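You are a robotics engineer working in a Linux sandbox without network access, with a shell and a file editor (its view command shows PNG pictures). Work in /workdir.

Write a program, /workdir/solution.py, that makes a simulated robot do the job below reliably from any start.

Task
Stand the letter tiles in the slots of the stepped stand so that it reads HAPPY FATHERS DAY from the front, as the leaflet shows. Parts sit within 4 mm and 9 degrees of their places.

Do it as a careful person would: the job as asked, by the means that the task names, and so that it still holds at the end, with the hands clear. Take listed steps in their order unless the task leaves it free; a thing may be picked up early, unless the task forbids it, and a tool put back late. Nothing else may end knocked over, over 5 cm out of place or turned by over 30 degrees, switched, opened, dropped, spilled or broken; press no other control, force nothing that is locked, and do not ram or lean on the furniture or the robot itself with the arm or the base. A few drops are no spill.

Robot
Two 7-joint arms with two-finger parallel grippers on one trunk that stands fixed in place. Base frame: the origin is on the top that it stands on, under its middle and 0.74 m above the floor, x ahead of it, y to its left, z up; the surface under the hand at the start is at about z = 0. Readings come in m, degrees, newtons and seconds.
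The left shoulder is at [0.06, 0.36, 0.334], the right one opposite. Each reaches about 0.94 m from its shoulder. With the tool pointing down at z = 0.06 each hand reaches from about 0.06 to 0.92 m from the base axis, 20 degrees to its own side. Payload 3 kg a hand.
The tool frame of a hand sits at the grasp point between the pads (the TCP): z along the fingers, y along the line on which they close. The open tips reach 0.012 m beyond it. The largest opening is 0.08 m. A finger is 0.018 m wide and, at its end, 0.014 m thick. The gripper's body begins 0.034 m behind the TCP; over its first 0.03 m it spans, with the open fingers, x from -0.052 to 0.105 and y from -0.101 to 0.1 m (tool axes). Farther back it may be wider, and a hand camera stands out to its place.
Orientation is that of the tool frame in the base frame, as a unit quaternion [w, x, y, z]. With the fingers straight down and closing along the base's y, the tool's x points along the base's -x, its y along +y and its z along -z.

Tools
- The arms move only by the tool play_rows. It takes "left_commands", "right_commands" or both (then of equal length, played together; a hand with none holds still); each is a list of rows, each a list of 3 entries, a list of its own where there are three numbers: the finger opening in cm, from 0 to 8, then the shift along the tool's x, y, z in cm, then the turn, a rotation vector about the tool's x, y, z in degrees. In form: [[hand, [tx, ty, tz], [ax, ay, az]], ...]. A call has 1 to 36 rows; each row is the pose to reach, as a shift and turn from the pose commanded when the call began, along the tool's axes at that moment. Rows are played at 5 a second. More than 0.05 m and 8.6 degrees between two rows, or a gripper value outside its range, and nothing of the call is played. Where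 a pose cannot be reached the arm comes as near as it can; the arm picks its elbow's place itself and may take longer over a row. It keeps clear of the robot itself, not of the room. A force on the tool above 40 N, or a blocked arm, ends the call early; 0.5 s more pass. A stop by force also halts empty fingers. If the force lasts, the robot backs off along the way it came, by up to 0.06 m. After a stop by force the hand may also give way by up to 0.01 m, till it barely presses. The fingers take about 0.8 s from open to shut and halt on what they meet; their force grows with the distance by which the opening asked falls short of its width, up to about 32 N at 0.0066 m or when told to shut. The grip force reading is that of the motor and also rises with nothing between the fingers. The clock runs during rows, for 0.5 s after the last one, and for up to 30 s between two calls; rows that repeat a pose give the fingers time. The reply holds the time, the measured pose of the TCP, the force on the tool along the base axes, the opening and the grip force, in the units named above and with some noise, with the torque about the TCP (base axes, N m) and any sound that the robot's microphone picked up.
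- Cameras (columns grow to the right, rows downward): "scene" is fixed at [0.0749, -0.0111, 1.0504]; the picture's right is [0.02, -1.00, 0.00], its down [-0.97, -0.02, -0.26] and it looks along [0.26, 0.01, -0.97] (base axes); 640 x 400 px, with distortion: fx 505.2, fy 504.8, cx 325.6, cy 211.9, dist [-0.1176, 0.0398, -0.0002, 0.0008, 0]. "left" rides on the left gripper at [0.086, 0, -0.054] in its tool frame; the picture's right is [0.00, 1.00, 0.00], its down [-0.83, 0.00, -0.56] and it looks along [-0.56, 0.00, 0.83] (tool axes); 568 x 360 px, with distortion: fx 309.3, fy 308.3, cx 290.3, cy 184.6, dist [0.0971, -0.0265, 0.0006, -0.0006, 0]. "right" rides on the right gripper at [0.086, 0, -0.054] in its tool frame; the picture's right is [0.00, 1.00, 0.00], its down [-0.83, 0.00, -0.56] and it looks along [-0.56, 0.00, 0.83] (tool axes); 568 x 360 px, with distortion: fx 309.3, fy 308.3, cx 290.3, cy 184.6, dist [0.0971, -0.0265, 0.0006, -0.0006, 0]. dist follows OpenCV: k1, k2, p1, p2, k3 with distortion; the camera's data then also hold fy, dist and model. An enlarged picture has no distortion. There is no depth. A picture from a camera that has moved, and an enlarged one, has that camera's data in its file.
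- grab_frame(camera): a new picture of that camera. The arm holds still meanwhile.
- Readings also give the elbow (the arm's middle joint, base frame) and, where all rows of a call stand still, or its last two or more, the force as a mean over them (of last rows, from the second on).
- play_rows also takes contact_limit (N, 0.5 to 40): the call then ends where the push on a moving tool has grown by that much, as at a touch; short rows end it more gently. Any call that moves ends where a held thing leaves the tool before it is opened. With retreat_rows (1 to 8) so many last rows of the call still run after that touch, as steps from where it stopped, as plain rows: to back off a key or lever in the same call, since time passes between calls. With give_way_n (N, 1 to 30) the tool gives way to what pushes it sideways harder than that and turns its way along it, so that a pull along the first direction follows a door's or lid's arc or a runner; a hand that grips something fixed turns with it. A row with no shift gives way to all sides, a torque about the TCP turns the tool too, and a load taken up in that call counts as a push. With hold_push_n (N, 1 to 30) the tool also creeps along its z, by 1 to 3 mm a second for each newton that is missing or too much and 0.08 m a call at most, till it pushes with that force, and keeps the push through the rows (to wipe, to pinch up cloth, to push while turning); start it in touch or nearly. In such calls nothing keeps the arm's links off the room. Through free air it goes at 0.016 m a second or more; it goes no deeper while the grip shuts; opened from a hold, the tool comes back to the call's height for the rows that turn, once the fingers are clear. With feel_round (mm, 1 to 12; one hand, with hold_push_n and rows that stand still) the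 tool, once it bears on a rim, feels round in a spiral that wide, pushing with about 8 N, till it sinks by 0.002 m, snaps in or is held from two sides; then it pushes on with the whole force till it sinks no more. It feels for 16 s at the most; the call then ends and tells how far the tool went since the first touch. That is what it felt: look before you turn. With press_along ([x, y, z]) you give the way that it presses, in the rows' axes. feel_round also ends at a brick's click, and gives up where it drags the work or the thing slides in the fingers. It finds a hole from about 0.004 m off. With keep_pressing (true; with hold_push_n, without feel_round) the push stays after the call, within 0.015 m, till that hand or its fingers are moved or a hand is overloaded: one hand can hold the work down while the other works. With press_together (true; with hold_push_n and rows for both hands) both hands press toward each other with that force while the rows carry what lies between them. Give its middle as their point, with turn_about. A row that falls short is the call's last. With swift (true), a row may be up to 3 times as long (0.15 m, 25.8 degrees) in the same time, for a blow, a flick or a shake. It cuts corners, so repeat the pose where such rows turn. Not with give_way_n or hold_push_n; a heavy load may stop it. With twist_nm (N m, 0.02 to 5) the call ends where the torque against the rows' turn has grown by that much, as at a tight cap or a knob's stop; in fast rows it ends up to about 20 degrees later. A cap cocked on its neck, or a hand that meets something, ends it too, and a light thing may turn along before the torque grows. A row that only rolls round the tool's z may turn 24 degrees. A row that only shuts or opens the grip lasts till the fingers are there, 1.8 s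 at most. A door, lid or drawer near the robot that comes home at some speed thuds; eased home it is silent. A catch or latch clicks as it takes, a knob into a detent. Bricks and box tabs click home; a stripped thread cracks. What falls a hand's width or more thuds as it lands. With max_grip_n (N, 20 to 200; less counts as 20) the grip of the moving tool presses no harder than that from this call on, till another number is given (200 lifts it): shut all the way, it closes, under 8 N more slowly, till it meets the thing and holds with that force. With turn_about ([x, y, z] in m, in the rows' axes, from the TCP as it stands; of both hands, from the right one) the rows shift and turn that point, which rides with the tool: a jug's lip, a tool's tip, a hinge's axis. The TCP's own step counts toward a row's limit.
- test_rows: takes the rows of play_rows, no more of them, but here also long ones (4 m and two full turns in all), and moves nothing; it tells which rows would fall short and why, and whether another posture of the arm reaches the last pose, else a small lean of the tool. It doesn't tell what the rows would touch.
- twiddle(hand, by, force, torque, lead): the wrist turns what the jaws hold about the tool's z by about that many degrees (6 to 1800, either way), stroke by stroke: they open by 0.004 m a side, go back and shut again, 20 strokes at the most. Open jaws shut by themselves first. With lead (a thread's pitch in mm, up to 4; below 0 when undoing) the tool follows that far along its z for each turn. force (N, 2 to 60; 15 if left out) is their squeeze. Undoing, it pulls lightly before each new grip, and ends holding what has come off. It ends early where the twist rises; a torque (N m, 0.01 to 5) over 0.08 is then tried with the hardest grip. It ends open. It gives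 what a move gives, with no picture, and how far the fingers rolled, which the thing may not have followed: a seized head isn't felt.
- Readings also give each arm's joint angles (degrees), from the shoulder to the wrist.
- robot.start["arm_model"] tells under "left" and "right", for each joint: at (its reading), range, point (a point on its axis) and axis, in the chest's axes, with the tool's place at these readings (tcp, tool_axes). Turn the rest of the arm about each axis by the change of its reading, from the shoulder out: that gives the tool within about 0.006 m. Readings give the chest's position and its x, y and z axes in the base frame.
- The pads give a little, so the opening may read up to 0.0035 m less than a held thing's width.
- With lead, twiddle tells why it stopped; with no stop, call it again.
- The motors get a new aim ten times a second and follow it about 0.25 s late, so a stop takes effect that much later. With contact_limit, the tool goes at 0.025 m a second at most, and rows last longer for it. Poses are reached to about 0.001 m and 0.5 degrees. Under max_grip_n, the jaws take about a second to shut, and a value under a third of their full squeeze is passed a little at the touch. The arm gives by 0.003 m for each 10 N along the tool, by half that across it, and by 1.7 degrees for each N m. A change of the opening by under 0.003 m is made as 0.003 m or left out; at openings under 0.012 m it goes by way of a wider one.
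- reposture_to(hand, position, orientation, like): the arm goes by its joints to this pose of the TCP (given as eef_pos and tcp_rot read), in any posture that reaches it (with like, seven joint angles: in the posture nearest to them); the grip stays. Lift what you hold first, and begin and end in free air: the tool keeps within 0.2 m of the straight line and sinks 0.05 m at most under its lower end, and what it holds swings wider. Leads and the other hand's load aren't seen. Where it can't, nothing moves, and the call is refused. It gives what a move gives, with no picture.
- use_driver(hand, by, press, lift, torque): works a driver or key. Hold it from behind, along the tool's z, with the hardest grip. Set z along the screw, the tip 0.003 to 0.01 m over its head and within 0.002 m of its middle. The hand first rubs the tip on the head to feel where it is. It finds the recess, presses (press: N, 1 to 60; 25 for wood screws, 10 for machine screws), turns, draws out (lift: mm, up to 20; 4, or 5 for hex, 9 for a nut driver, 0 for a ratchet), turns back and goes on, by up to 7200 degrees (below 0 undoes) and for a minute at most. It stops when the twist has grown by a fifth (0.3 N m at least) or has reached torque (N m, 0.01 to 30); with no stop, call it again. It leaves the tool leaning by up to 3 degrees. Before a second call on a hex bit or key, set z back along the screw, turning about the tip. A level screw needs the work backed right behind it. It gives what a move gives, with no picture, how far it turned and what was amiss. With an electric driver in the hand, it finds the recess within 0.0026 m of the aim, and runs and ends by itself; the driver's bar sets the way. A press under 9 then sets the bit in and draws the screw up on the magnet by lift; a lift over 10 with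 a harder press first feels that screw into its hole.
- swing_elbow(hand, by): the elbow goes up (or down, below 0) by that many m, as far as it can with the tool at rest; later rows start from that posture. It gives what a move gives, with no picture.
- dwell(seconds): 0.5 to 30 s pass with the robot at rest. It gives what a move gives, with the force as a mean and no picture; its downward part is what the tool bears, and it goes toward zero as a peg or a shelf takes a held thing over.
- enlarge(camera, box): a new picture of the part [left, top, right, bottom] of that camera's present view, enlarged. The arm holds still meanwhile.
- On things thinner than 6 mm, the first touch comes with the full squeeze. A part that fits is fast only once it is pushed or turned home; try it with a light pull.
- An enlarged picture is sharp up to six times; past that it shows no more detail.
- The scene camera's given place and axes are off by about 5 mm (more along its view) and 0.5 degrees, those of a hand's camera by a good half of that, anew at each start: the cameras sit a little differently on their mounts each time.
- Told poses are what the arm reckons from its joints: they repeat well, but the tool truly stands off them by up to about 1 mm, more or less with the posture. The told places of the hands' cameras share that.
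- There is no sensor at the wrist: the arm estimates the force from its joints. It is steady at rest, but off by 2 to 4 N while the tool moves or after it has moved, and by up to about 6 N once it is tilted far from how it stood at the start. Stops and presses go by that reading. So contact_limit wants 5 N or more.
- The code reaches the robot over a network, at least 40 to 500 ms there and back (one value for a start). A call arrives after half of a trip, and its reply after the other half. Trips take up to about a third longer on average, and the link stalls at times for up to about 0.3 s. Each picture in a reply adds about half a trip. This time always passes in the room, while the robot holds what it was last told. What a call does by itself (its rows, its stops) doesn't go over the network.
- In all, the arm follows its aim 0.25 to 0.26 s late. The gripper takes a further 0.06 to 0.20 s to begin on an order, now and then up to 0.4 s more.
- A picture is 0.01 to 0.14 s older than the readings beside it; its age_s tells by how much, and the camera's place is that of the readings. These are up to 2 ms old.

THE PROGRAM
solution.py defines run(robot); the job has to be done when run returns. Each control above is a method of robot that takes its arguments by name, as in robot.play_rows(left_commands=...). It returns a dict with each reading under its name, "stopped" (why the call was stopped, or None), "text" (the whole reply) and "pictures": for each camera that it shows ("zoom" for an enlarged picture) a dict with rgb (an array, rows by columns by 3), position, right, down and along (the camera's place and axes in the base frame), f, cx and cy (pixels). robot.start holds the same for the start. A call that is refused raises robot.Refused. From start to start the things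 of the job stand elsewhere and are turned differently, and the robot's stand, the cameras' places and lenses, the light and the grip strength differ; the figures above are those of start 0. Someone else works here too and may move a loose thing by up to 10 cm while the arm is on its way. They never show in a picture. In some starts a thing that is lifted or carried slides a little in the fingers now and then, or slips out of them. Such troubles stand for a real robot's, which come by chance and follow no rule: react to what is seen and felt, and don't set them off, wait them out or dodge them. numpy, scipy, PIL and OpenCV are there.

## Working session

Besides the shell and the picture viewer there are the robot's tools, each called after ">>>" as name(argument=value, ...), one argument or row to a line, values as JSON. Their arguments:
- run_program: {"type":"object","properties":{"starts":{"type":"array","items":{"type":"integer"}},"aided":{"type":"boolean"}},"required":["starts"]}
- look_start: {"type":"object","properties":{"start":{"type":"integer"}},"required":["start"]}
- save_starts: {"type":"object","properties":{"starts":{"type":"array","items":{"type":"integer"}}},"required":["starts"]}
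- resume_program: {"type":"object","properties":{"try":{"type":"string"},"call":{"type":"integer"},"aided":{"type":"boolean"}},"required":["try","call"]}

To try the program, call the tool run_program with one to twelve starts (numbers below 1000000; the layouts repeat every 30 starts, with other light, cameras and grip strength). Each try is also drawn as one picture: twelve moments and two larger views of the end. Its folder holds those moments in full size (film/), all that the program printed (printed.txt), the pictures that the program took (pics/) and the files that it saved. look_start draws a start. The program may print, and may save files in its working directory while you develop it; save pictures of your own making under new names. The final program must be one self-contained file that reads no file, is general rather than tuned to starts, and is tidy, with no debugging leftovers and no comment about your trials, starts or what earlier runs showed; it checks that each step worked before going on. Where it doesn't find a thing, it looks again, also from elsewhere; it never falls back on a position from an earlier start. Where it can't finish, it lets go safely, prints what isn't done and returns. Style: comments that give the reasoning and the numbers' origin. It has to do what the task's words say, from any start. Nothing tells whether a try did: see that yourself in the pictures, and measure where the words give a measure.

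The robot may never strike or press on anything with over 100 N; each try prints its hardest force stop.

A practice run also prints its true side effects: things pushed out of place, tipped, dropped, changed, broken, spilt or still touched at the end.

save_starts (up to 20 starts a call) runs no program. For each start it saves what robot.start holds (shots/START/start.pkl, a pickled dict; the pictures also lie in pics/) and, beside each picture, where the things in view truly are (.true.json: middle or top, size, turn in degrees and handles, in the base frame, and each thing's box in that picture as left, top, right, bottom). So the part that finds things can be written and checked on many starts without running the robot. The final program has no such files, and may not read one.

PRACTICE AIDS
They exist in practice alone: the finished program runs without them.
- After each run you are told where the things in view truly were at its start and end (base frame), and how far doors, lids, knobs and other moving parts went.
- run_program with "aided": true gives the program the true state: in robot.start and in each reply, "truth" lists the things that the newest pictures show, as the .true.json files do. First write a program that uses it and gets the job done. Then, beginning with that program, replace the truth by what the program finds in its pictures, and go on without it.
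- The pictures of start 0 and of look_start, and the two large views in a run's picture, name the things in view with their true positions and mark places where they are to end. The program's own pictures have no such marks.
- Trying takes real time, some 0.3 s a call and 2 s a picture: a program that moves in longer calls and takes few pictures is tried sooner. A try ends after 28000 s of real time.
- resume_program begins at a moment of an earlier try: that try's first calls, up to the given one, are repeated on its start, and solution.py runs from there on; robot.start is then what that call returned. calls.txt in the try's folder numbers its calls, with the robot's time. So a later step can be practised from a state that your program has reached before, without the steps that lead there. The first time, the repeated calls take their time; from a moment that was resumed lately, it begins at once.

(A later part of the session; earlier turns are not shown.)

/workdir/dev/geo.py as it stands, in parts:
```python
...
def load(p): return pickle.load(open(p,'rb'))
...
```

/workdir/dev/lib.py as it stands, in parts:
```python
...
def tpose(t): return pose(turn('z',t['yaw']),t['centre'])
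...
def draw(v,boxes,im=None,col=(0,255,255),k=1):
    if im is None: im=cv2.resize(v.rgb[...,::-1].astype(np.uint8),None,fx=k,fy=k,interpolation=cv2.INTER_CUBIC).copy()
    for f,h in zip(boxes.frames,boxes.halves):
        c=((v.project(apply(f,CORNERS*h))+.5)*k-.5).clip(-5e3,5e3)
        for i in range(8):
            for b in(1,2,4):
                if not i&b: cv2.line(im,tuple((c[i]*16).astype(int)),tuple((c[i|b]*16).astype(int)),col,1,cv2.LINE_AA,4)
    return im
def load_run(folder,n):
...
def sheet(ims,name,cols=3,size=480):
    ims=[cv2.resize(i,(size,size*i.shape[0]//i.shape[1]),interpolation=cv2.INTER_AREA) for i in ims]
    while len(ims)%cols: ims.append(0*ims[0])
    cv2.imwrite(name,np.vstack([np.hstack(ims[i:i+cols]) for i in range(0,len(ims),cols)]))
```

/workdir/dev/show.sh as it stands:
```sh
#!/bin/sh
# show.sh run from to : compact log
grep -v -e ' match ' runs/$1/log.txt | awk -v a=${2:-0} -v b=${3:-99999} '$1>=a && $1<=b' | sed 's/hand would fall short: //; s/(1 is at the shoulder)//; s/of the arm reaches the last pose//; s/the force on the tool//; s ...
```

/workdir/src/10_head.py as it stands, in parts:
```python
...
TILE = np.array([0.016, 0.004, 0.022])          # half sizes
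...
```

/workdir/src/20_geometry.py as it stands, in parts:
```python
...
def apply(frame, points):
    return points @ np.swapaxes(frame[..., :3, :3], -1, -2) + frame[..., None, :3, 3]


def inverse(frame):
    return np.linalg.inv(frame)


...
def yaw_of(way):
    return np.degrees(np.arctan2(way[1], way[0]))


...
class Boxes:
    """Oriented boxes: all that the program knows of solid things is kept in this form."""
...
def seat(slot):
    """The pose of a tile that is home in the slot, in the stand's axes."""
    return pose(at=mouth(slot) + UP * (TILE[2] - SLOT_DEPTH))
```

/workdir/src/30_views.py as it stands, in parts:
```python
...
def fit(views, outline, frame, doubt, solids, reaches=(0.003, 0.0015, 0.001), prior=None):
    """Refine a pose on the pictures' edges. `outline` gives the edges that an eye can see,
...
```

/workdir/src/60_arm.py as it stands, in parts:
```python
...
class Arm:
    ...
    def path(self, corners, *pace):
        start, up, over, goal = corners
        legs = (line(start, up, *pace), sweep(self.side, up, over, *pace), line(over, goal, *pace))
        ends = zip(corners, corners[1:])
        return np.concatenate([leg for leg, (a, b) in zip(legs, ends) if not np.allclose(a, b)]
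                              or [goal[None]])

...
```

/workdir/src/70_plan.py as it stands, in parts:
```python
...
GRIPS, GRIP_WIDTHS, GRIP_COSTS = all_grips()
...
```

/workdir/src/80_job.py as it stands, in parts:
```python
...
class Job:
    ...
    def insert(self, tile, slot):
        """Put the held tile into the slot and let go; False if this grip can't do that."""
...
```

>>> run_program(
  starts=[0],
  aided=true,
)

```text
start 0: the program ran to its end; ended at 1768 s after 868 calls; force stops 2, the hardest at 40 N; side effects: none; picture: runs/017_start0/film.png
truly, at the start (base frame, m): letter stand middle [0.363, -0.005, 0.039], turned 83.0 degrees; letter tile middle [0.25, 0.218, 0.027], turned -90.0 degrees; letter tile middle [0.335, -0.301, 0.027], turned -90.0 degrees; letter tile middle [0.42, 0.311, 0.027], turned -90.0 degrees; letter tile middle [0.25, -0.27, 0.027], turned -90.0 degrees; letter tile middle [0.25, 0.28, 0.027], turned -90.0 degrees; letter tile middle [0.25, -0.208, 0.027], turned -90.0 degrees; letter tile middle [0.335, 0.218, 0.027], turned -90.0 degrees; letter tile middle [0.335, -0.239, 0.027], turned -90.0 degrees; letter tile middle [0.335, 0.28, 0.027], turned -90.0 degrees; letter tile middle [0.42, -0.239, 0.027], turned -90.0 degrees; letter tile middle [0.335, 0.342, 0.027], turned -90.0 degrees; letter tile middle [0.25, -0.332, 0.027], turned -90.0 degrees; letter tile middle [0.42, 0.249, 0.027], turned -90.0 degrees; letter tile middle [0.25, 0.342, 0.027], turned -90.0 degrees; letter tile middle [0.42, -0.301, 0.027], turned -90.0 degrees
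truly, at the end (base frame, m): letter stand middle [0.36, -0.003, 0.039], turned 83.0 degrees; letter tile middle [0.313, -0.078, 0.089], turned 83.0 degrees; letter tile middle [0.414, -0.01, 0.033], turned 84.0 degrees; letter tile middle [0.327, 0.041, 0.089], turned 83.0 degrees; letter tile middle [0.323, 0.002, 0.089], turned 83.0 degrees; letter tile middle [0.332, 0.081, 0.089], turned 83.0 degrees; letter tile middle [0.354, -0.123, 0.061], turned 83.0 degrees; letter tile middle [0.359, -0.083, 0.061], turned 83.0 degrees; letter tile middle [0.364, -0.043, 0.061], turned 83.0 degrees; letter tile middle [0.368, -0.004, 0.061], turned 83.0 degrees; letter tile middle [0.373, 0.035, 0.061], turned 83.0 degrees; letter tile middle [0.378, 0.076, 0.061], turned 83.0 degrees; letter tile middle [0.382, 0.115, 0.061], turned 83.0 degrees; letter tile middle [0.409, -0.049, 0.033], turned 83.0 degrees; letter tile middle [0.318, -0.039, 0.089], turned 83.0 degrees; letter tile middle [0.418, 0.03, 0.033], turned 83.0 degrees
DAY, letter 2: the tile left the fingers
DAY, letter 2: the fingers closed to 0 mm on the A
DAY, letter 2: the hand met something on its way to the A
DAY, letter 2: the A needs another grip
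The stand reads HAPPY FATHERS DAY
clock 1768 cpu 233 pics 138
```

```bash
cd /workdir; grep -n -e MISHAP -e STOP -e release -e 'felt' runs/017_start0/log.txt | cut -c1-150; wc -l /tmp/drop1.txt; grep -c NONE /tmp/drop1.txt
```

```text
31:   130   STOP stopped in row 7 (right hand): the force on the tool changed by as muc None
33:   133   STOP stopped in row 2 (right hand): it sank and bears again, or is held fro None
35:   133   felt round
36:   133   release [ 1.  -0.2 -0.6] [0.  0.4 0.1]
46:   183   STOP stopped in row 6 (left hand): the force on the tool changed by as much None
48:   185   STOP stopped in row 2 (left hand): it sank and bears again, or is held from None
50:   185   felt round
51:   185   release [-0.4  0.1 -0.7] [0.1 0.1 0. ]
61:   239   release [0.  0.1 1.3] [-0.  -0.  -0.1]
73:   280   release [0.2 0.1 8.8] [ 0.2 -0.3 -0. ]
85:   339   release [ 0.3 -0.1  1.3] [-0.1  0.2  0. ]
95:   378   STOP stopped in row 6 (left hand): the force on the tool changed by as much None
98:   395   felt round
99:   395   release [ 0.6  3.8 -1.2] [-0.3  1.   0.5]
110:   442   STOP stopped in row 7 (left hand): the force on the tool changed by as much None
113:   460   felt round
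114:   460   release [ 0.9  4.2 -1.9] [-0.2 -0.1 -0.2]
125:   508   release [0.1 0.3 0.8] [-0.  -0.1 -0.1]
135:   558   release [ 0.3 -0.4  0.5] [0.  0.1 0.1]
147:   614   STOP stopped in row 6 (right hand): the force on the tool changed by as muc None
149:   618   STOP stopped in row 2 (right hand): it sank and bears again, or is held fro None
151:   618   felt round
152:   618   release [-0.1 -0.4  3.1] [ 0.2 -0.1  0.1]
162:   663   release [ 0.  -0.2  6.7] [-0.2  0.1 -0.1]
172:   708   STOP stopped in row 4 (right hand): the force on the tool changed by as muc None
174:   711   STOP stopped in row 2 (right hand): the force on the tool passed its limit  None
176:   711   felt round
177:   711   release [-1.   0.5  9.2] [-0.3 -0.6  0.5]
187:   765   STOP stopped in row 6 (left hand): the force on the tool changed by as much None
190:   783   felt round
191:   783   release [ 0.4  5.2 -0.5] [-0.5  0.4  0.7]
202:   836   STOP stopped in row 6 (right hand): the force on the tool changed by as muc None
204:   839   STOP stopped in row 2 (right hand): it sank and bears again, or is held fro None
206:   839   felt round
207:   839   release [-0.7  0.4  0. ] [0.2 0.2 0.7]
217:   896   release [-0.3 -0.3  1.1] [-0.1  0.1 -0.4]
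223:   928   STOP stopped in row 14 (left hand): the held thing left the tool; the comma thud
224:   928 MISHAP the tile left the fingers
254:  1054   STOP stopped in row 15 (left hand): the force on the tool changed by as muc None
256:  1054   release [-0.1 -0.1  0.2] [ 0.  -0.1  0.2]
261:  1094 MISHAP the fingers closed to 0 mm on the A
296:  1200   STOP stopped in row 20 (right hand): the force on the tool passed its limit None
298:  1200 MISHAP the hand met something on its way to the A
322:  1332   release [ 0.3  0.1 -0.6] [ 0.1  0.  -0.1]
327:  1355 MISHAP the A needs another grip
331:  1410   STOP stopped in row 15 (left hand): the force on the tool changed by as muc None
333:  1410   release [-0.1 -0.4  0.1] [0.3 0.1 0.2]
339:  1466   release [ 0.2  0.4 -0.2] [ 0.   0.  -0.1]
345:  1528   release [ 0.4 -0.2  0.2] [ 0.1 -0.1 -0.4]
388:  1663   release [ 0.1 -0.1 -0. ] [ 0.1 -0.1 -0.1]
407:  1744   release [ 0.  -0.5  8.5] [-0.1 -0.1 -0. ]
197 /tmp/drop1.txt
20
```

View /workdir/runs/017_start0/film.png

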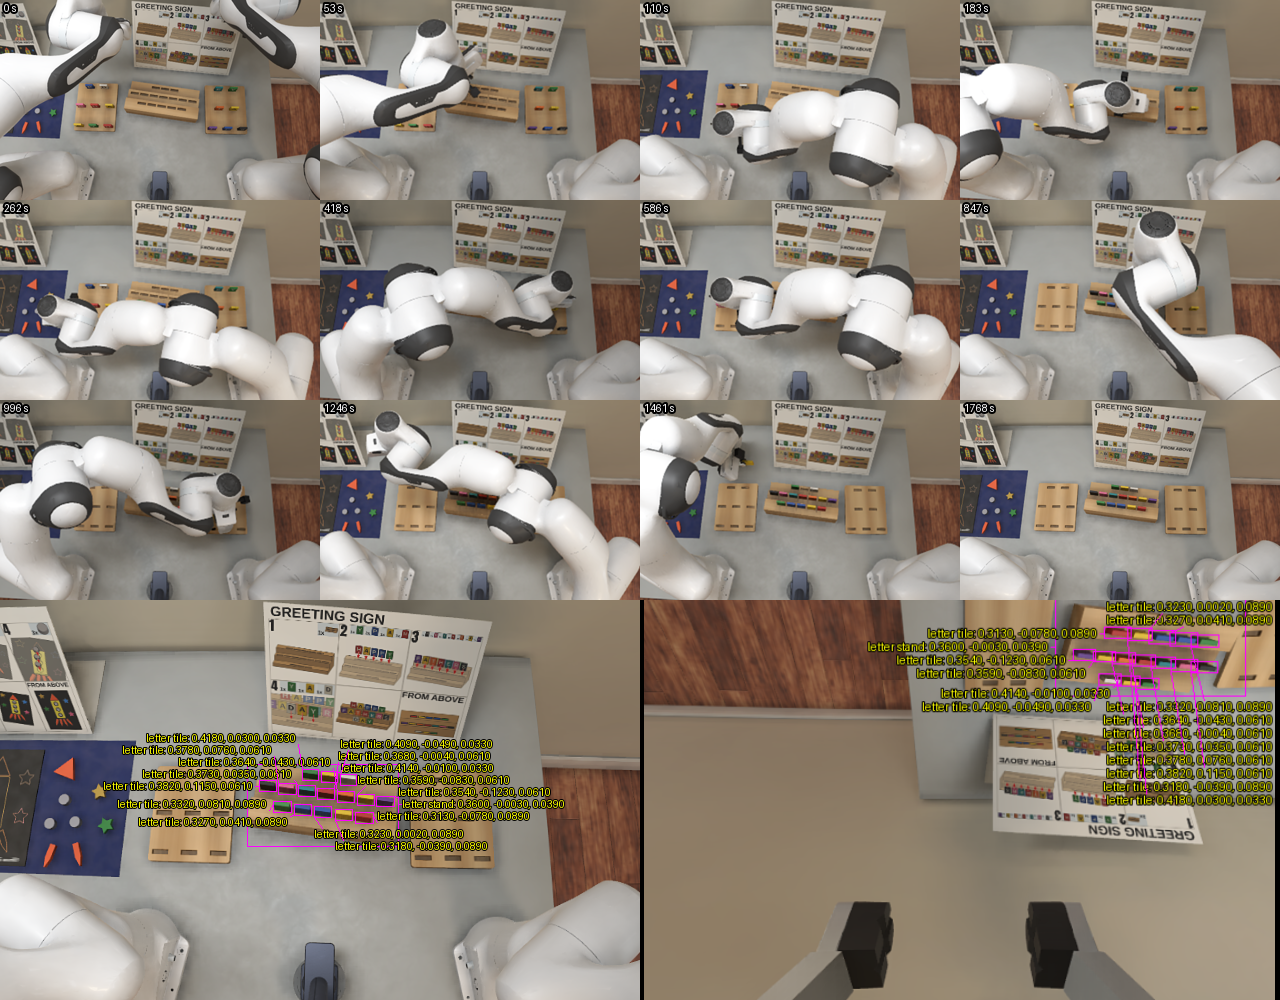

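```bash
cd /workdir && W=170 sh dev/show.sh 017_start0 100 470 | grep -v -e claim -e test; cat dev/t_err.py; cat dev/t_ins.py
```

```text
 104 tile v16 0.86 [-1.2 -1.4 0. ] [0. 0. 0.2]
 122 tile v17 0.76 [-0.9 0. -0.3] [ 1.3 -0.6 0.3]
 122 stand v17 1.00 [-0.3 -0.9 -0.5] [ 0. -0.3 -0.4]
 128 tile v18 0.82 [-0.2 -0. -0.4] [ 0. -0.4 0.1]
 128 stand v18 0.96 [-0.2 -0. -0.5] [ 0. -0.4 0.1]
 130 STOP stopped in row 7 (right hand): changed by as muc None
 130 play ended [-1.3 -0. -7.6] [ 0.2 0.1 -0.1] [-0.5, -0.2, -1.5] [31.7, -0.2, 15.1, 156.1, 13.5, 30.0, -137.1]
 133 STOP stopped in row 2 (right hand): it sank and bears again, or is held fro None
 133 play ended [ 1.7 -1.1 9.1] [-0.6 -0.1 0. ] [-1.3, 0.0, -0.4] [31.7, 1.8, 15.0, 155.6, 12.3, 29.1, -136.2]
 133 felt round
 133 release [ 1. -0.2 -0.6] [0. 0.4 0.1]
 136 stand v19 0.98 [ 0.1 0.1 -0.8] [ 0. -0.3 -0. ]
 136 tile v19 0.95 [ 0.1 -0.3 -0.5] [-1.7 -0.5 -1.3]
 150 CHOOSE (0, 2) P [ 251. -270. 27.] z[ 0. 0. 10.] y[10. -0. 0.] left x lean 10 front g313 slot
 156 tile v20 0.86 [-0.3 -0.3 0. ] [0. 0. 0.6]
 174 tile v21 1.00 [-0.3 -0.5 -0.8] [ 0.4 -0. -0. ]
 174 stand v21 0.99 [ 0.4 0.8 -0.6] [ 0.1 -0.1 0.3]
 180 tile v22 1.00 [-0.1 -0. 0.1] [-0. -0. -0.1]
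 180 stand v22 0.99 [-0. -0.3 -0.1] [ 0.1 -0.1 -0. ]
 183 STOP stopped in row 6 (left hand): changed by as much None
 183 play ended [ 1.7 -0.2 -7.1] [-0.2 -0.2 -0.2] [-1.2, 0.3, -1.0] [21.3, 7.1, 29.6, 150.4, -34.3, 18.9, -104.6]
 185 STOP stopped in row 2 (left hand): it sank and bears again, or is held from None
 185 play ended [-2. 0.5 8.8] [0.1 0.1 0.1] [-0.2, -0.3, -0.5] [22.3, 9.1, 28.1, 149.7, -38.4, 18.3, -101.4]
 185 felt round
 185 release [-0.4 0.1 -0.7] [0.1 0.1 0. ]
 188 stand v23 0.98 [ 0.1 0.2 -0.7] [ 0. -0.1 0. ]
 188 tile v23 0.98 [-0.1 0. -0.5] [ 0.9 -0.4 0. ]
 203 CHOOSE (0, 4) Y [251. 281. 27.] z[ 0. 0. 10.] y[10. 0. 0.] right x lean 0 blind g331 slot
 213 tile v24 0.89 [2.1 0.7 0. ] [0. 0. 0.1]
 230 tile v25 0.88 [ 1.4 -0.7 -0. ] [0.5 0.1 0.1]
 230 stand v25 0.96 [1.7 0.1 0.1] [-0.5 0.2 -0.2]
 236 tile v26 0.90 [ 0.2 -0. 0. ] [-0. 0.2 -0. ]
 236 stand v26 0.93 [0.3 0.5 0.1] [-0.4 0.2 -0.1]
 239 release [0. 0.1 1.3] [-0. -0. -0.1]
 241 stand v27 0.93 [-0.3 -0.5 -0.2] [-0.4 0.1 0. ]
 241 tile v27 0.98 [-0.2 -0.3 0.4] [-2.9 0.6 -0.1]
 248 stand v28 0.98 [-1.6 0.3 -1.5] [ 0.1 -0.2 -0.1]
 248 tile v28 0.83 [-1.5 -0.3 -2.5] [-0.2 -4.4 -1.6]
 248 CHOOSE (0, 1) A [251. 343. 27.] z[ 0. 0. 10.] y[10. 0. 0.] right x lean 0 blind g330 slot
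 254 tile v29 0.98 [1.8 0.3 0. ] [ 0. 0. -0.1]
 272 tile v30 0.96 [ 1.1 -0.2 0.2] [-0. 0.4 0.2]
 272 stand v30 0.96 [ 1.2 -0.7 -0.6] [-0.4 0.2 0.1]
 278 tile v31 0.84 [ 0.7 -0.1 0.2] [-0.1 0.1 -0. ]
 278 stand v31 0.92 [ 1.2 0.3 -0.5] [-0.2 0.1 -0.1]
 280 release [0.2 0.1 8.8] [ 0.2 -0.3 -0. ]
 283 stand v32 0.97 [-0.5 -0.4 -0.5] [-0.4 0.2 0. ]
 283 tile v32 0.95 [-0.4 -0.3 0.6] [-3.5 0.4 0.3]
 293 stand v33 0.99 [-1.7 0.2 -1. ] [ 0. -0.3 0.1]
 293 tile v33 0.80 [-1.9 -0.2 -3.4] [-1.6 -3.6 -0.8]
 305 CHOOSE (0, 3) P [421. 312. 27.] z[ 0. 0. 10.] y[10. -0. 0.] read left y lean 10 blind g764 slot
 312 tile v34 0.98 [ 2. -0.7 0. ] [0. 0. 0.8]
 330 tile v35 1.00 [-0.2 -0.6 0.5] [ 0.1 -0.6 -0.1]
 330 stand v35 0.99 [-0.5 -0.1 -0.3] [-0. 0.1 0.2]
 336 tile v36 0.90 [-0. -0.3 -0.2] [ 0. -0. 0.2]
 336 stand v36 0.97 [ 0.1 -0. -0.4] [-0. 0.2 -0.1]
 339 release [ 0.3 -0.1 1.3] [-0.1 0.2 0. ]
 341 stand v37 0.95 [ 0.5 0.3 -0.3] [0. 0.1 0. ]
 341 tile v37 0.94 [0.1 0.2 0.3] [-0.9 -0.2 0. ]
 341 CHOOSE (1, 0) F [ 251. -208. 27.] z[ 0. 0. 10.] y[10. -0. 0.] left x lean 10 front g311 slot
 349 tile v38 1.00 [ 0.2 -0.9 0. ] [0. 0. 0.8]
 367 tile v39 0.98 [ 0.1 -0.4 -0.7] [ 1.1 -0.2 0. ]
 367 stand v39 0.99 [ 0.4 -0.2 -0.4] [-0. -0.1 -0.1]
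 375 tile v40 1.00 [-0.6 -0.1 0.1] [-0.1 -0. 0. ]
 375 stand v40 0.95 [-0.8 -0.1 -0.1] [ 0. -0.1 0.1]
 378 STOP stopped in row 6 (left hand): changed by as much None
 378 play ended [-1. 0.5 -7.4] [-0. 0.1 -0.3] [-1.3, 0.3, -2.3] [33.2, 29.7, 24.2, 118.7, -7.9, 40.0, -125.9]
 395 play ended [-2.6 -1.5 10.2] [-1. 0.2 -0. ] [-9.4, -10.0, 6.2] [31.8, 30.6, 25.4, 120.1, -8.9, 37.4, -125.3]
 395 felt round
 395 release [ 0.6 3.8 -1.2] [-0.3 1. 0.5]
 399 play ended [ 1.3 -3.8 2.7] [ 0.8 0. -0.3] [-1.8, 0.6, -1.0] [29.3, 23.5, 28.3, 120.5, -6.0, 44.3, -126.5]
 399 stand v41 0.95 [ 0.4 0.5 -0.1] [-0. -0.1 -0.2]
 399 tile v41 0.95 [ 0.4 -0.3 -1.1] [-2.6 -0.6 -0.1]
 408 CHOOSE (1, 2) T [ 336. -240. 27.] z[ 0. 0. 10.] y[10. 0. 0.] read left x lean 0 front g308 slot
 413 tile v42 0.91 [-0.7 -0.5 0. ] [ 0. 0. -0.6]
 431 tile v43 0.98 [-0.1 -0.6 -0.8] [ 0.2 -0.1 -0.1]
 431 stand v43 0.98 [ 0. 0.4 -0.2] [ 0. -0.1 0.1]
 439 tile v44 1.00 [-0. 0. 0.4] [ 0. -0.2 0. ]
 439 stand v44 0.96 [-0.2 -0.1 -0. ] [ 0. -0.2 -0.1]
 442 STOP stopped in row 7 (left hand): changed by as much None
 442 play ended [-0.2 0.2 -7.9] [-0.2 -0. -0. ] [-0.3, 1.6, -1.8] [16.3, 21.7, 34.2, 135.0, -25.4, 28.9, -116.6]
 460 play ended [-4. -1.1 10.8] [0.2 0.2 0.2] [3.5, -4.3, 2.0] [17.3, 23.0, 33.0, 135.4, -28.3, 27.5, -114.4]
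 460 felt round
 460 release [ 0.9 4.2 -1.9] [-0.2 -0.1 -0.2]
 463 play ended [-3.2 -1.7 2.6] [ 0.6 -0.6 0.6] [-1.1, 1.0, -2.6] [11.0, 14.0, 41.3, 136.6, -17.2, 34.5, -122.6]
 463 stand v45 0.96 [ 0.6 0.1 -0.4] [ 0. -0.1 0.1]
 463 tile v45 1.00 [ 0.4 0.3 -0.1] [2. 0.1 0. ]
"""errors of held-tile estimates relative to the stand, against truth: t_err.py RUN from to"""
import sys,re; sys.path.insert(0,'/workdir/dev')
from lib import *
F=sys.argv[1]; a,b=map(int,sys.argv[2:4]); seen=set()
for l in open(F+'/log.txt'):
    c=int(l.split()[0])
    if not a<=c<=b: continue
    if 'CHOOSE (' in l: print(' '.join(l.split()[:5]),' '.join(l.split()[-7:]))
    if 'play ended' in l: print('      stop',l.split(']')[0].split('[')[1])
    k=re.search(r'tile v(\d+) (\S+)',l)
    if not k or k.group(1) in seen: continue
    seen.add(k.group(1)); n=int(k.group(1)); d=pickle.load(open(f'{F}/v{n:03d}.pkl','rb')); f=pickle.load(open(f'{F}/v{n:03d}_fit.pkl','rb'))
    ts=[t for t in d['truth'] if 'tile' in t['name']]
    t=min(ts,key=lambda t:np.linalg.norm(f[:3,3]-t['centre']))
    e=(f[:3,3]-t['centre'])@f[:3,:3]*1000
    tilt=np.degrees(np.arcsin(f[2,:2]))
    print('  v%d %s g%s err(tile axes)'%(n,'H' if len(d['load']) else '-',k.group(2)),e.round(1),'est tilt',tilt.round(1),'true tilt',t['tilt'],'yaw err %.1f'%((yaw_of(f[:3,0])-t['yaw']+90)%180-90),'z',t['centre'][2])
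"""overlay of held tile and slot rims in logged views: t_ins.py RUN row place n..."""
import sys; sys.path.insert(0,'/workdir/dev')
from lib import *
F=sys.argv[1]; slot=(int(sys.argv[2]),int(sys.argv[3])); ims=[]
for n in map(int,sys.argv[4:]):
    v,r=load_run(F,n)
    st,share,tr=fit_stand(v,levelled(r.stand),np.array([0.001, 0.001, 0.0003, 0.002, 0.002, 0.006]),r.leaflet+r.racks+Boxes(v.fit,TILE),r.filled())
    rims=Boxes([st@pose(at=mouth(s)-UP*CHAMFER) for s in SLOTS],[(SLOT[0],SLOT[1],0)]*15)
    rel=inverse(st@seat(slot))@v.fit
    print(n,'%.2f'%share,(step_of(rel)[:3]*1000).round(2),np.degrees(step_of(rel)[3:]).round(1),'bottom',(apply(rel,np.array([[0,0,-TILE[2]]]))*1000).round(2),'stand',(st[:3,3]*1000).round(1))
    ims.append(crop(v,st@pose(at=mouth(slot)+UP*.012),[Boxes(v.fit,TILE),rims],k=5,half=.045))
    ims.append(crop(v,st@pose(at=mouth(slot)+UP*.012),[],k=5,half=.045))
sheet(ims,'/tmp/o.png',2,600)
```

```bash
cd /workdir && cat > dev/t_rel.py <<'EOF'
"""error of the foot of the held tile relative to the slot (estimate - truth) in each held view: t_rel.py RUN"""
import sys,re; sys.path.insert(0,'/workdir/dev')
from lib import *
F=sys.argv[1]; slot=None; out=[]
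for l in open(F+'/log.txt'):
    k=re.search(r'CHOOSE \((\d), (\d)\) (\w)',l)
    if k: slot=(int(k.group(1)),int(k.group(2))); print(); print(slot,k.group(3),' '.join(l.split()[-7:-2])[:24],end=' '); last=None
    if 'felt round' in l: print('FELT',end=' ')
    k=re.search(r'stand v(\d+) (\S+)',l)
    if not k or slot is None: continue
    n=int(k.group(1)); d=pickle.load(open(f'{F}/v{n:03d}.pkl','rb'))
    if not len(d['load']) or not os.path.exists(f'{F}/v{n:03d}_fit.pkl'): continue
    f=pickle.load(open(f'{F}/v{n:03d}_fit.pkl','rb')); st=pickle.load(open(f'{F}/v{n+1:03d}.pkl','rb'))['room']['stand']
    t=min([t for t in d['truth'] if 'tile' in t['name']],key=lambda t:np.linalg.norm(f[:3,3]-t['centre'])); s=[t for t in d['truth'] if 'stand' in t['name']][0]
    S=tpose(s); S[2,3]-=.039
    est=inverse(st@seat(slot))@f; tru=(inverse(S@seat(slot))@np.r_[t['centre'],1])[:3]
    print('| v%d'%n,((est[:3,3]-tru)*1000).round(1),'tilt %.1f/%s'%(np.degrees(np.arccos(min(1,f[2,2]))),t['tilt']),'yaw %.1f'%((yaw_of(est[:3,0])-t['yaw']+s['yaw']+90)%180-90),end=' ')
print(); print(t)
EOF
python3 dev/t_rel.py runs/017_start0 | sed 's/  */ /g'
```

```text
(0, 0) H right x lean 10 front | v17 [-0.8 -1.5 0.1] tilt 1.4/2 yaw 1.7 | v18 [-0.2 -1.5 -0.2] tilt 0.6/2 yaw 2.1 FELT 
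(0, 2) P left x lean 10 front | v21 [-0.7 -0. -0.3] tilt 0.7/0 yaw 0.9 | v22 [-0.1 0.9 -0.8] tilt 0.2/1 yaw 1.2 FELT 
(0, 4) Y right x lean 0 blind | v25 [ 0. 1. -0.3] tilt 0.5/0 yaw 1.2 | v26 [-0.3 0.7 -0. ] tilt 0.8/1 yaw 0.9 
(0, 1) A right x lean 0 blind | v30 [ 0.1 -0.3 0.3] tilt 0.3/1 yaw 1.4 | v31 [-0.2 -0.5 0.7] tilt 0.7/1 yaw 1.0 
(0, 3) P left y lean 10 blind | v35 [-0. -0.4 0.8] tilt 0.7/0 yaw 0.6 | v36 [-0.1 -0.1 1.1] tilt 0.0/0 yaw 1.1 
(1, 0) F left x lean 10 front | v39 [-0.9 -1.8 -0.3] tilt 1.4/0 yaw 1.1 | v40 [-0.3 -1.5 -0.8] tilt 0.2/1 yaw 0.7 FELT 
(1, 2) T left x lean 0 front | v43 [-0.6 0.7 -0.7] tilt 0.2/0 yaw -0.2 | v44 [-0.1 0.5 -0.1] tilt 0.5/0 yaw 0.0 FELT 
(1, 4) E left x lean 0 front | v47 [-0.8 -0.9 -0.7] tilt 0.9/0 yaw -0.7 | v48 [ 0.6 -0.3 0.5] tilt 0.0/1 yaw -1.0 
(1, 6) S left x lean 0 blind | v51 [0.6 0.1 0.1] tilt 0.5/0 yaw -0.2 | v52 [ 0.3 -0.4 -0.5] tilt 0.1/1 yaw -0.4 
(1, 1) A right x lean 10 front | v56 [-0.9 0.9 -0. ] tilt 1.5/1 yaw 0.1 | v57 [ 0.1 0.9 -0.7] tilt 0.5/1 yaw 0.1 FELT 
(1, 3) H right x lean 0 front | v60 [-0.4 0.3 -0.4] tilt 0.8/0 yaw -0.5 | v61 [ 0. -0.1 0. ] tilt 0.6/1 yaw -0.6 
(1, 5) R right x lean 0 front | v64 [-0.5 -0.1 -0.1] tilt 0.9/1 yaw -0.3 | v65 [-0.5 -0.9 0. ] tilt 0.4/1 yaw 0.5 FELT 
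(1, 5) R left y lean 0 blind | v68 [ 0. -0.6 0.8] tilt 1.7/1 yaw -0.3 | v69 [-0.2 0.1 0.6] tilt 0.2/1 yaw -0.8 FELT 
(2, 0) D right x lean 0 front | v72 [-1.4 0.6 -0.8] tilt 0.7/1 yaw 0.0 | v73 [-0.7 0.1 -0.1] tilt 1.0/1 yaw -0.5 FELT 
(2, 2) Y left x lean 0 front | v76 [-0.7 -0.6 0.1] tilt 0.6/0 yaw 0.2 | v77 [-0.4 -0.1 -0.4] tilt 0.0/0 yaw 0.2 
(2, 1) A left x lean 0 front 
(2, 1) A z[-5. -9. 0.] y[ 0. 
(2, 1) A z[ 0. 0. 10.] y[-9. 
(2, 1) A 0. 0. 10.] y[ 0. 
(2, 1) A 0. 0. 10.] y[ 0. 
(2, 1) A right x lean 10 front 
(2, 1) A z[ -0. 0. -10.] y[-9. 
(2, 1) A z[ -0. -10. 0.] y[-10. 
(2, 1) A z[ 0. 0. 10.] y[-10. 
(2, 1) A left x lean 0 blind | v119 [-0.2 0.7 0.4] tilt 0.7/1 yaw -0.1 | v120 [0.2 0.4 0.2] tilt 0.2/1 yaw -0.0 | v120 [0.2 0.4 0.2] tilt 0.2/1 yaw -0.0 | v121 [-0.4 0.4 0.4] tilt 0.4/1 yaw 0.1 | v122 [-0.3 0.5 -0.6] tilt 0.1/1 yaw 0.1 | v122 [-0.3 0.5 -0.6] tilt 0.1/1 yaw 0.1 | v123 [-0.4 0.9 0.6] tilt 0.1/1 yaw 0.1 | v124 [-0. 1.1 0.2] tilt 0.0/1 yaw -0.3 | v124 [-0. 1.1 0.2] tilt 0.0/1 yaw -0.3 | v125 [-0. 1.5 0.6] tilt 0.6/1 yaw 0.1 | v126 [-0.7 0.5 -0.4] tilt 0.3/1 yaw 0.1 | v126 [-0.7 0.5 -0.4] tilt 0.3/1 yaw 0.1 
(2, 1) A right x lean 0 blind | v130 [-0. 1.1 0.3] tilt 0.5/1 yaw -0.9 | v131 [0.7 1. 5.3] tilt 0.1/1 yaw 0.0 | v131 [0.7 1. 5.3] tilt 0.1/1 yaw 0.0 | v132 [0.5 1.6 1.3] tilt 0.4/1 yaw 0.2 | v133 [ 0.5 1.3 -0.1] tilt 0.3/0 yaw 0.0 | v133 [ 0.5 1.3 -0.1] tilt 0.3/0 yaw 0.0 | v134 [0.6 1.5 0.6] tilt 0.1/0 yaw -0.0 | v135 [ 0.2 0.6 -0.3] tilt 0.1/0 yaw -0.0 
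{'name': 'letter tile', 'centre': [0.415, -0.01, 0.048], 'size': [0.032, 0.008, 0.044], 'yaw': 83.0, 'tilt': 0, 'foot_top_z': [0.026, 0.07]}
```

```bash
cd /workdir && W=170 sh dev/show.sh 017_start0 680 720 | grep -v -e claim -e test; echo; W=150 sh dev/show.sh 017_start0 900 1760 | grep -v -e claim -e ' stand v'
```

```text
 681 tile v63 1.00 [-1.1 -1.3 0. ] [ 0. 0. -0.]
 698 tile v64 0.96 [-1.4 -0.5 -0. ] [ 0.5 -0.3 0.2]
 698 stand v64 0.97 [-0.5 -1. -0.7] [ 0. -0.1 0.3]
 706 tile v65 0.92 [-0.5 0. -0.2] [-0. -0.2 0. ]
 706 stand v65 0.89 [-0.5 0.7 -1.3] [ 0. -0.1 -0.3]
 708 STOP stopped in row 4 (right hand): changed by as muc None
 708 play ended [-0.4 -0.4 -1.2] [0.2 0.2 0.1] [-0.4, 0.2, -1.7] [14.5, 27.5, 37.4, 127.7, -31.4, 33.7, -96.4]
 711 STOP stopped in row 2 (right hand): passed its limit None
 711 play ended [-0.2 1.6 0.5] [ 0.4 0.1 -0.6] [1.1, 1.0, -1.7] [14.3, 27.3, 37.4, 128.2, -31.7, 33.0, -96.8]
 711 felt round
 711 release [-1. 0.5 9.2] [-0.3 -0.6 0.5]
 714 stand v66 0.98 [ 0.8 1.1 -0.7] [ 0. -0.1 0. ]
 714 tile v66 0.83 [2.1 0.1 3.7] [ 1.1 5.3 -2.1]

 908 CHOOSE (2, 1) A [ 335. -302. 27.] z[ 0. 0. 10.] y[10. -0. 0.] read left x lean 0 front g308 slot
 914 tile v79 1.00 [-0.7 -0.3 0. ] [0. 0. 0.6]
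 928 STOP stopped in row 14 (left hand): the held thing left the tool; the comma thud
 928 MISHAP the tile left the fingers
 947 search A ['0.99 [ 308. -204. 21.]']
 984 search A ['0.86 [ 308. -205. 18.]']
 984 FOUND A [ 308. -205. 18.] z[9. 4. 0.] y[ 0. -0. 10.] False
 1007 CHOOSE (2, 1) A [ 308. -205. 18.] z[9. 4. 0.] y[ 0. -0. 10.] left z lean 90 blind g1101 [520. 315. 4.] z[-5. -9. 0.] y[ 0. 0. 10.]
 1021 tile v86 0.96 [-0.9 0. -0.1] [ 0. -0.2 -0. ]
 1050 tile v87 0.97 [ 0.7 -0.1 0. ] [ 0.1 -0. 1. ]
 1054 STOP stopped in row 15 (left hand): changed by as muc None
 1054 play ended [ 0.1 -0.2 -0.4] [-0. -0.2 0.1] [-1.7, 0.3, -2.9] [30.9, 28.6, -19.5, 139.7, 32.5, 16.7, -47.9]
 1054 release [-0.1 -0.1 0.2] [ 0. -0.1 0.2]
 1057 tile v88 1.00 [ 0.3 0. -0.4] [ 0. -0. -0.]
 1075 CHOOSE (2, 1) A [520. 315. 4.] z[-5. -9. 0.] y[ 0. 0. 10.] right x lean 60 blind g167 [520. 235. 22.] z[ 0. 0. 10.] y[-9. 5. 0.]
 1086 tile v89 0.96 [-1.6 -0. 0.1] [ 0. -0.6 -0. ]
 1094 MISHAP the fingers closed to 0 mm on the A
 1114 search A ['1.00 [532. 380. 4.]']
 1164 search A ['0.74 [532. 381. 3.]']
 1164 FOUND A [532. 381. 3.] z[-5. -8. -0.] y[-0. -0. 10.] False
 1164 CHOOSE (2, 1) A [532. 381. 3.] z[-5. -8. -0.] y[-0. -0. 10.] right x lean 45 blind g248 [180. -5. 22.] z[ 0. 0. 10.] y[ 0. 10. 0.]
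 1195 tile v96 1.00 [ 3. -0.2 -0.3] [-0.9 0.4 -0.2]
 1200 STOP stopped in row 20 (right hand): passed its limit None
 1200 play ended [ 23.7 -0.1 -19.3] [-0.2 0.6 0.6] [-0.1, 2.8, -3.6] [40.7, 78.7, 23.6, 53.6, -66.1, 9.0, -138.6]
 1200 MISHAP the hand met something on its way to the A
 1233 search A ['1.00 [533. 380. 4.]']
 1275 search A ['0.84 [531. 381. 4.]']
 1275 FOUND A [531. 381. 4.] z[-5. -8. -0.] y[-0. -0. 10.] False
 1275 CHOOSE (2, 1) A [531. 381. 4.] z[-5. -8. -0.] y[-0. -0. 10.] right x lean 45 blind g251 [180. -5. 22.] z[ 0. 0. 10.] y[ 0. 10. 0.]
 1301 tile v103 1.00 [ 3.4 -0. -1.1] [ 0. 0.5 -0. ]
 1328 tile v104 0.61 [ 1.1 0.4 -1. ] [ 0.1 -0.4 0. ]
 1332 release [ 0.3 0.1 -0.6] [ 0.1 0. -0.1]
 1334 tile v105 0.89 [1.9 3. 0. ] [ 0. 0. -1.1]
 1334 CHOOSE (2, 1) A [182. -2. 22.] z[ 0. 0. 10.] y[ 0. 10. 0.] right x lean 10 front g312 slot
 1355 tile v106 0.88 [-3.6 -2.9 0. ] [0. 0. 0.6]
 1355 MISHAP the A needs another grip
 1374 CHOOSE (2, 1) A [178. -5. 22.] z[ 0. 0. -10.] y[ 0. 10. 0.] read left x lean 170 blind g269 [520. 315. 22.] z[ -0. 0. -10.] y[-9. 5. 0.]
 1381 tile v107 1.00 [-1.7 0.3 0. ] [ 0. 0. -0.3]
 1406 tile v108 0.88 [-0.3 -0.5 -0.1] [ 0.6 -0.1 0.1]
 1410 STOP stopped in row 15 (left hand): changed by as muc None
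 1410 play ended [-0.2 0.1 -0.4] [ 0. -0.3 0.2] [-1.3, 1.4, -1.4] [36.1, 26.0, -26.7, 136.3, 15.8, 31.0, -33.6]
 1410 release [-0.1 -0.4 0.1] [0.3 0.1 0.2]
 1413 tile v109 0.91 [-0.6 -0. -0. ] [ 0. -0. 0.2]
 1424 CHOOSE (2, 1) A [520. 315. 22.] z[ -0. 0. -10.] y[-9. 5. 0.] read left y lean 120 blind g681 [520. 235. 16.] z[ -0. -10. 0.] y[-10. 0. 0.]
 1437 tile v110 1.00 [ 0.3 -0.8 -0. ] [ 0. -0. 0.3]
 1462 tile v111 1.00 [-0.3 -0.4 0.2] [-0.1 0.3 -0. ]
 1466 release [ 0.2 0.4 -0.2] [ 0. 0. -0.1]
 1469 tile v112 1.00 [ 0. 0.4 -0.8] [-1. 0. -0.]
 1489 CHOOSE (2, 1) A [520. 236. 16.] z[ -0. -10. 0.] y[-10. 0. 0.] read right y lean 60 blind g585 [180. -85. 22.] z[ 0. 0. 10.] y[-10. 0. 0.]
 1499 tile v113 0.94 [0. 1.8 1.1] [-0.1 0. -0. ]
 1524 tile v114 0.94 [-1.2 1.3 -1.1] [-0.2 -0.7 0.1]
 1528 release [ 0.4 -0.2 0.2] [ 0.1 -0.1 -0.4]
 1531 tile v115 0.89 [0.6 0. 0. ] [ 0. 0. -1.2]
 1537 tile v116 1.00 [ 0. 0. -0.2] [-0. -0.9 -1.1]
 1537 tile v116 1.00 [-0.1 0.1 -0. ] [ 0.5 -0.3 -0.1]
 1537 tile v116 1.00 [-0.1 0.1 -0.3] [-0. -0.3 -0.4]
 1537 tile v116 1.00 [-0.9 -0.1 -0.1] [-0.1 -0.2 -0.8]
 1537 tile v116 0.95 [-0.2 -0.2 0.1] [-1.1 -0.3 0. ]
 1537 tile v116 1.00 [-0.5 0.3 -0.4] [-1.1 -0.2 -0.4]
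 1537 tile v116 0.94 [-0.8 0.1 -0.3] [-0.4 -0.9 -1.1]
 1537 tile v116 1.00 [-0.6 0.1 0.3] [ 0.3 0. -0.1]
 1540 tile v117 1.00 [ 0. 0. -0.] [-0.2 -0.4 0. ]
 1540 tile v117 0.97 [-0.4 -0.3 -0. ] [-1.9 -0.5 -0.2]
 1540 tile v117 0.97 [-0.3 0. -0.4] [-0.9 0.1 -0.4]
 1540 tile v117 0.97 [ 0.3 -0.1 -0.1] [-0. -0.5 -0.3]
 1540 tile v117 1.00 [-0.5 -0.1 -0.1] [-0.4 -0.2 0.1]
 1540 tile v117 0.97 [-0.6 -0. -0.2] [-0.4 -0.2 -0.5]
 1540 INSPECT True
 1560 CHOOSE (2, 1) A [180. -85. 22.] z[ 0. 0. 10.] y[-10. 0. 0.] read left x lean 0 blind g330 slot
 1566 tile v118 0.84 [ 0.5 -1.3 0. ] [0. 0. 0.1]
 1580 tile v119 0.98 [0.6 0. 0.2] [ 0.4 -0.1 0. ]
 1592 tile v120 0.65 [-0.2 -0. -0.9] [-0. 0.1 0.1]
 1595 tile v121 0.98 [-0.2 -0.2 0.5] [ 0.6 -0. 0.1]
 1607 tile v122 0.65 [-0.2 -0. -0.8] [-0.1 0. 0. ]
 1610 tile v123 1.00 [-0. -0.1 0.5] [ 0.2 -0.1 0. ]
 1622 tile v124 0.64 [ 0.2 -0. -0.3] [-0.1 0.1 0. ]
 1625 tile v125 1.00 [-0.2 -0.1 0.5] [-0.2 -0.2 -0.1]
 1637 tile v126 0.65 [-0.1 -0. -0.6] [-0. 0.1 0. ]
 1659 tile v127 0.96 [0.2 0.3 0.5] [-0.3 -0.1 -0. ]
 1663 release [ 0.1 -0.1 -0. ] [ 0.1 -0.1 -0.1]
 1665 tile v128 0.82 [ 0.2 -0.6 0. ] [ 0. 0. -0.]
 1681 CHOOSE (2, 1) A [ 461. -125. 22.] z[ 0. 0. 10.] y[-9. 5. 0.] read right x lean 0 blind g330 slot
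 1687 tile v129 0.88 [2.2 0.8 0. ] [ 0. 0. -0.5]
 1700 tile v130 0.98 [ 1.7 0.3 -0.2] [-0.4 0.2 0.2]
 1711 tile v131 0.61 [0.2 0. 4.7] [ 0.1 -0. -0. ]
 1714 tile v132 0.92 [-0.4 0.3 -4.6] [-0.2 0.2 0.1]
 1726 tile v133 0.63 [ 0.2 -0. -0.3] [-0.1 0. 0.1]
 1730 tile v134 0.92 [ 0.1 -0.2 0. ] [ 0.2 0.1 -0. ]
 1742 tile v135 0.86 [-0.4 -0. -0.3] [-0.1 -0.1 -0. ]
 1744 release [ 0. -0.5 8.5] [-0.1 -0.1 -0. ]
 1746 tile v136 0.98 [-0.8 -0.4 -0. ] [-1.3 0.4 0.1]
 1753 tile v137 1.00 [-0.2 0.1 -0.2] [ 0.3 -0.9 -0.9]
 1753 tile v137 0.96 [-0.3 0.1 -0.2] [ 0.4 -0.6 0.9]
 1753 tile v137 1.00 [-0.3 0.2 -0.6] [-0.3 -0.4 -0.8]
 1753 tile v137 1.00 [-1. -0.1 -0.3] [-0.2 -0.1 -0.4]
 1753 tile v137 0.92 [-0.3 -0.2 -0. ] [-1.5 -0.4 -0.1]
 1753 tile v137 1.00 [-0.7 0.4 -0.4] [-1. -0.5 -0.4]
 1753 tile v137 0.95 [-0.9 0.1 -0.5] [-0.1 -1.2 -1.3]
 1753 tile v137 0.90 [-0.7 0.2 -1.6] [-0.8 0.6 -0.1]
 1753 tile v137 1.00 [-0.8 0.1 0.5] [ 0.5 -0.1 -0.5]
 1756 tile v138 1.00 [-0.2 0. 0. ] [-0.4 -0.7 -0.1]
 1756 tile v138 1.00 [-0.7 -0.2 0.2] [-1.6 -0.6 -0.4]
 1756 tile v138 0.97 [-0.5 0.1 -0.5] [-1. -0.1 -0.5]
 1756 tile v138 0.97 [ 0. -0. -0.2] [ 0.1 -0.6 -0.4]
 1756 tile v138 1.00 [-0.8 -0.1 0.1] [ 0. -0.2 -0.5]
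 1756 tile v138 0.97 [-0.7 -0. -0. ] [ 0.4 -0.6 -0.7]
 1756 INSPECT True
```

```bash
cd /workdir && for r in 014_start0 014_start5 014_start11; do echo $r; grep -e CHOOSE -e MISHAP runs/$r/log.txt | grep -A1 -E 'CHOOSE.*y\[ ?-?0\. +-?0\. +-?10\.\] (read )? *(left|right)' | sed 's/  */ /g' | cut -c1-130 | grep -v '^--' | head -20; done; python3 - <<'EOF'
import sys; sys.path.insert(0,'dev')
from lib import *
for g in (167,248,251,1101,585,681):
    G=GRIPS[g]; print(g,(G[:3,3]*1000).round(1),G[:3,2].round(2),GRIP_COSTS[g].round(2),(apply(G,np.array([[-.009,0,.012],[.009,0,.012]]))*1000).round(1).tolist())
EOF
ls runs/017_start0 | grep -v pkl; grep -n -E '^ *[0-9]+.* 10(8[6-9]|9[0-5])' runs/017_start0/calls.txt | cut -c1-200 | head
```

```text
014_start0
014_start5
014_start11
 350 CHOOSE (0, 2) P [398. -90. 4.] z[-10. 3. 0.] y[ -0. 0. -10.] right z lean 90 front g869 [ 500. -255. 4.] z[-10. 0. 0.] y[ -0.
 360 MISHAP the P needs another grip
 377 CHOOSE (0, 2) P [398. -90. 4.] z[-10. 3. 0.] y[ 0. -0. 10.] left z lean 90 blind g904 [ 460. -175. 4.] z[ 5. -9. 0.] y[-0. 0.
 406 CHOOSE (0, 2) P [ 460. -175. 4.] z[ 5. -9. 0.] y[-0. -0. 10.] left z lean 90 blind g904 [ 460. -175. 4.] z[ 5. -9. 0.] y[-0. 
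 433 CHOOSE (0, 2) P [ 460. -174. 3.] z[ 5. -9. 0.] y[-0. -0. 10.] left z lean 90 blind g910 [ 460. -175. 4.] z[ 5. -9. 0.] y[-0. 
 461 CHOOSE (0, 2) P [ 460. -175. 3.] z[ 5. -9. 0.] y[-0. -0. 10.] left z lean 90 blind g940 [ 460. -175. 4.] z[ 5. -9. 0.] y[-0. 
 508 CHOOSE (0, 2) P [ 460. -175. 4.] z[ 5. -9. -0.] y[-0. -0. 10.] right x lean 60 blind g83 [ 500. -255. 22.] z[ 0. 0. 10.] y[ -
 552 CHOOSE (0, 2) P [ 500. -256. 23.] z[-0. 0. 10.] y[ 0. -10. 0.] right x lean 10 front g181 slot
167 [ 0.  12.1 14.8] [ 0.   -0.87 -0.5 ] 0.66 [[0.0, 6.2, 1.0], [0.0, -2.8, 16.6]]
248 [ 0.  13.8 16.1] [ 0.   -0.71 -0.71] 1.09 [[0.0, -1.0, 14.0], [0.0, 11.7, 1.3]]
251 [ 0.  12.  16.1] [ 0.   -0.71 -0.71] 0.76 [[0.0, -2.8, 14.0], [0.0, 9.9, 1.3]]
1101 [-0. 11.  0.] [ 0. -1.  0.] 0.48 [[9.0, -1.0, 0.0], [-9.0, -1.0, 0.0]]
585 [16.9  0.  15.8] [-0.87  0.   -0.5 ] 0.73 [[11.0, 0.0, 2.0], [2.0, 0.0, 17.6]]
681 [ 10.3   0.  -21.8] [-0.87  0.    0.5 ] 0.74 [[4.4, 0.0, -8.0], [-4.6, 0.0, -23.6]]
calls.txt
film
film.png
log.txt
pics
printed.txt
solution.py
565:565 1090.5 s play_rows
566:566 1092.9 s play_rows
567:567 1094.3 s play_rows
568:568 1095.5 s play_rows
```

```bash
cd /workdir && grep NONE /tmp/drop1.txt | sed 's/ t[0-9]*$//'; awk '/move/{c=$(NF-3); if(c<3.6)a++; else if(c<6)b++; else if(c<9)d++; else e++} END{print a,b,d,e}' /tmp/drop1.txt; awk '{k=$5; t=substr($6,5)+0; if(t>3) k="lean"; n[k]++} END{for(k in n) print k,n[k]}' /tmp/drop1.txt
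```

```text
8 (1, 3) z54 y tilt0 NONE take inf shoves 0
11 (0, 4) z4 y tiltnan NONE take inf shoves 42 len 50 then 1.9
16 (1, 6) z4 y tiltnan NONE take inf shoves 0
21 (0, 3) z4 y tilt0 NONE take inf shoves 65 len 30 then 1.7
30 (0, 2) z4 y tilt0 NONE take inf shoves 0
48 (0, 2) z4 y tiltnan NONE take inf shoves 0
53 (1, 5) z54 y tilt0 NONE take inf shoves 42 len 50 then 2.0
55 (2, 1) z40 y tilt43 NONE take inf shoves 32 len 50 then 1.6
65 (0, 4) z4 y tilt0 NONE take inf shoves 63 len 50 then 1.9
66 (2, 1) z38 x tilt0 NONE take inf shoves 78 len 30 then 1.3
82 (1, 3) z7 y tilt7 NONE take inf shoves 0
84 (1, 1) z54 y tilt0 NONE take inf shoves 15 len 15 then 1.5
91 (1, 5) z54 y tilt0 NONE take inf shoves 0
93 (2, 1) z66 x tiltnan NONE take inf shoves 48 len 15 then 1.5
122 (2, 0) z23 z tilt48 NONE take inf shoves 14 len 15 then 1.4
138 (1, 1) z54 y tilt0 NONE take inf shoves 22 len 50 then 1.7
140 (1, 1) z66 x tilt0 NONE take inf shoves 50 len 15 then 1.3
146 (2, 2) z4 y tilt0 NONE take inf shoves 19 len 15 then inf
179 (2, 1) z39 y tilt40 NONE take inf shoves 24 len 50 then 1.6
197 (2, 1) z36 y tilt45 NONE take inf shoves 4 len 15 then inf
87 31 55 1
 2
lean 31
x 11
y 77
encountered 1
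z 75
```

```bash
cd /workdir && python3 - <<'EOF'
import sys; sys.path.insert(0,'dev')
from lib import *
F='runs/017_start0'; ims=[]
for n in (88,89,96,103,104):
    v,r=load_run(F,n); t=min([t for t in v.d['truth'] if 'tile' in t['name']],key=lambda t:np.linalg.norm(v.fit[:3,3]-t['centre']))
    print(n,v.d['side'],(v.fit[:3,3]*1000).round(1),'yaw %.1f'%yaw_of(v.fit[:3,0]),t['centre'],t['yaw'],t['tilt'],'w %.4f'%v.d['width'])
    ims.append(draw(v,Boxes(v.fit,TILE)))
sheet(ims[1:],'/tmp/o.png',2,568)
EOF
sed -n 555,570p runs/017_start0/calls.txt | tr '\n' ';'
```

```text
88 left [520.5 315.    4. ] yaw -30.0 [0.52, 0.314, 0.004] 150.0 90 w 0.0539
89 right [519.  315.7   4. ] yaw -30.6 [0.52, 0.314, 0.004] 150.0 90 w 0.0423
96 right [534.4 379.3   2.9] yaw -32.3 [0.532, 0.379, 0.004] 148.0 90 w 0.0420
103 right [534.1 379.6   4. ] yaw -32.1 [0.532, 0.379, 0.004] 148.0 90 w 0.0420
104 right [180.7  -4.5  50.7] yaw -0.2 [0.18, -0.005, 0.052] 179.0 179 w 0.0311
555 1072.1 s play_rows;556 1072.2 s test_rows;557 1074.8 s play_rows;558 1074.9 s test_rows;559 1075.0 s test_rows;560 1075.1 s test_rows;561 1078.3 s play_rows;562 1082.9 s play_rows;563 1085.5 s play_rows;564 1085.6 s grab_frame;565 1090.5 s play_rows;566 1092.9 s play_rows;567 1094.3 s play_rows;568 1095.5 s play_rows;569 1097.5 s play_rows;570 1097.6 s test_rows;
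```

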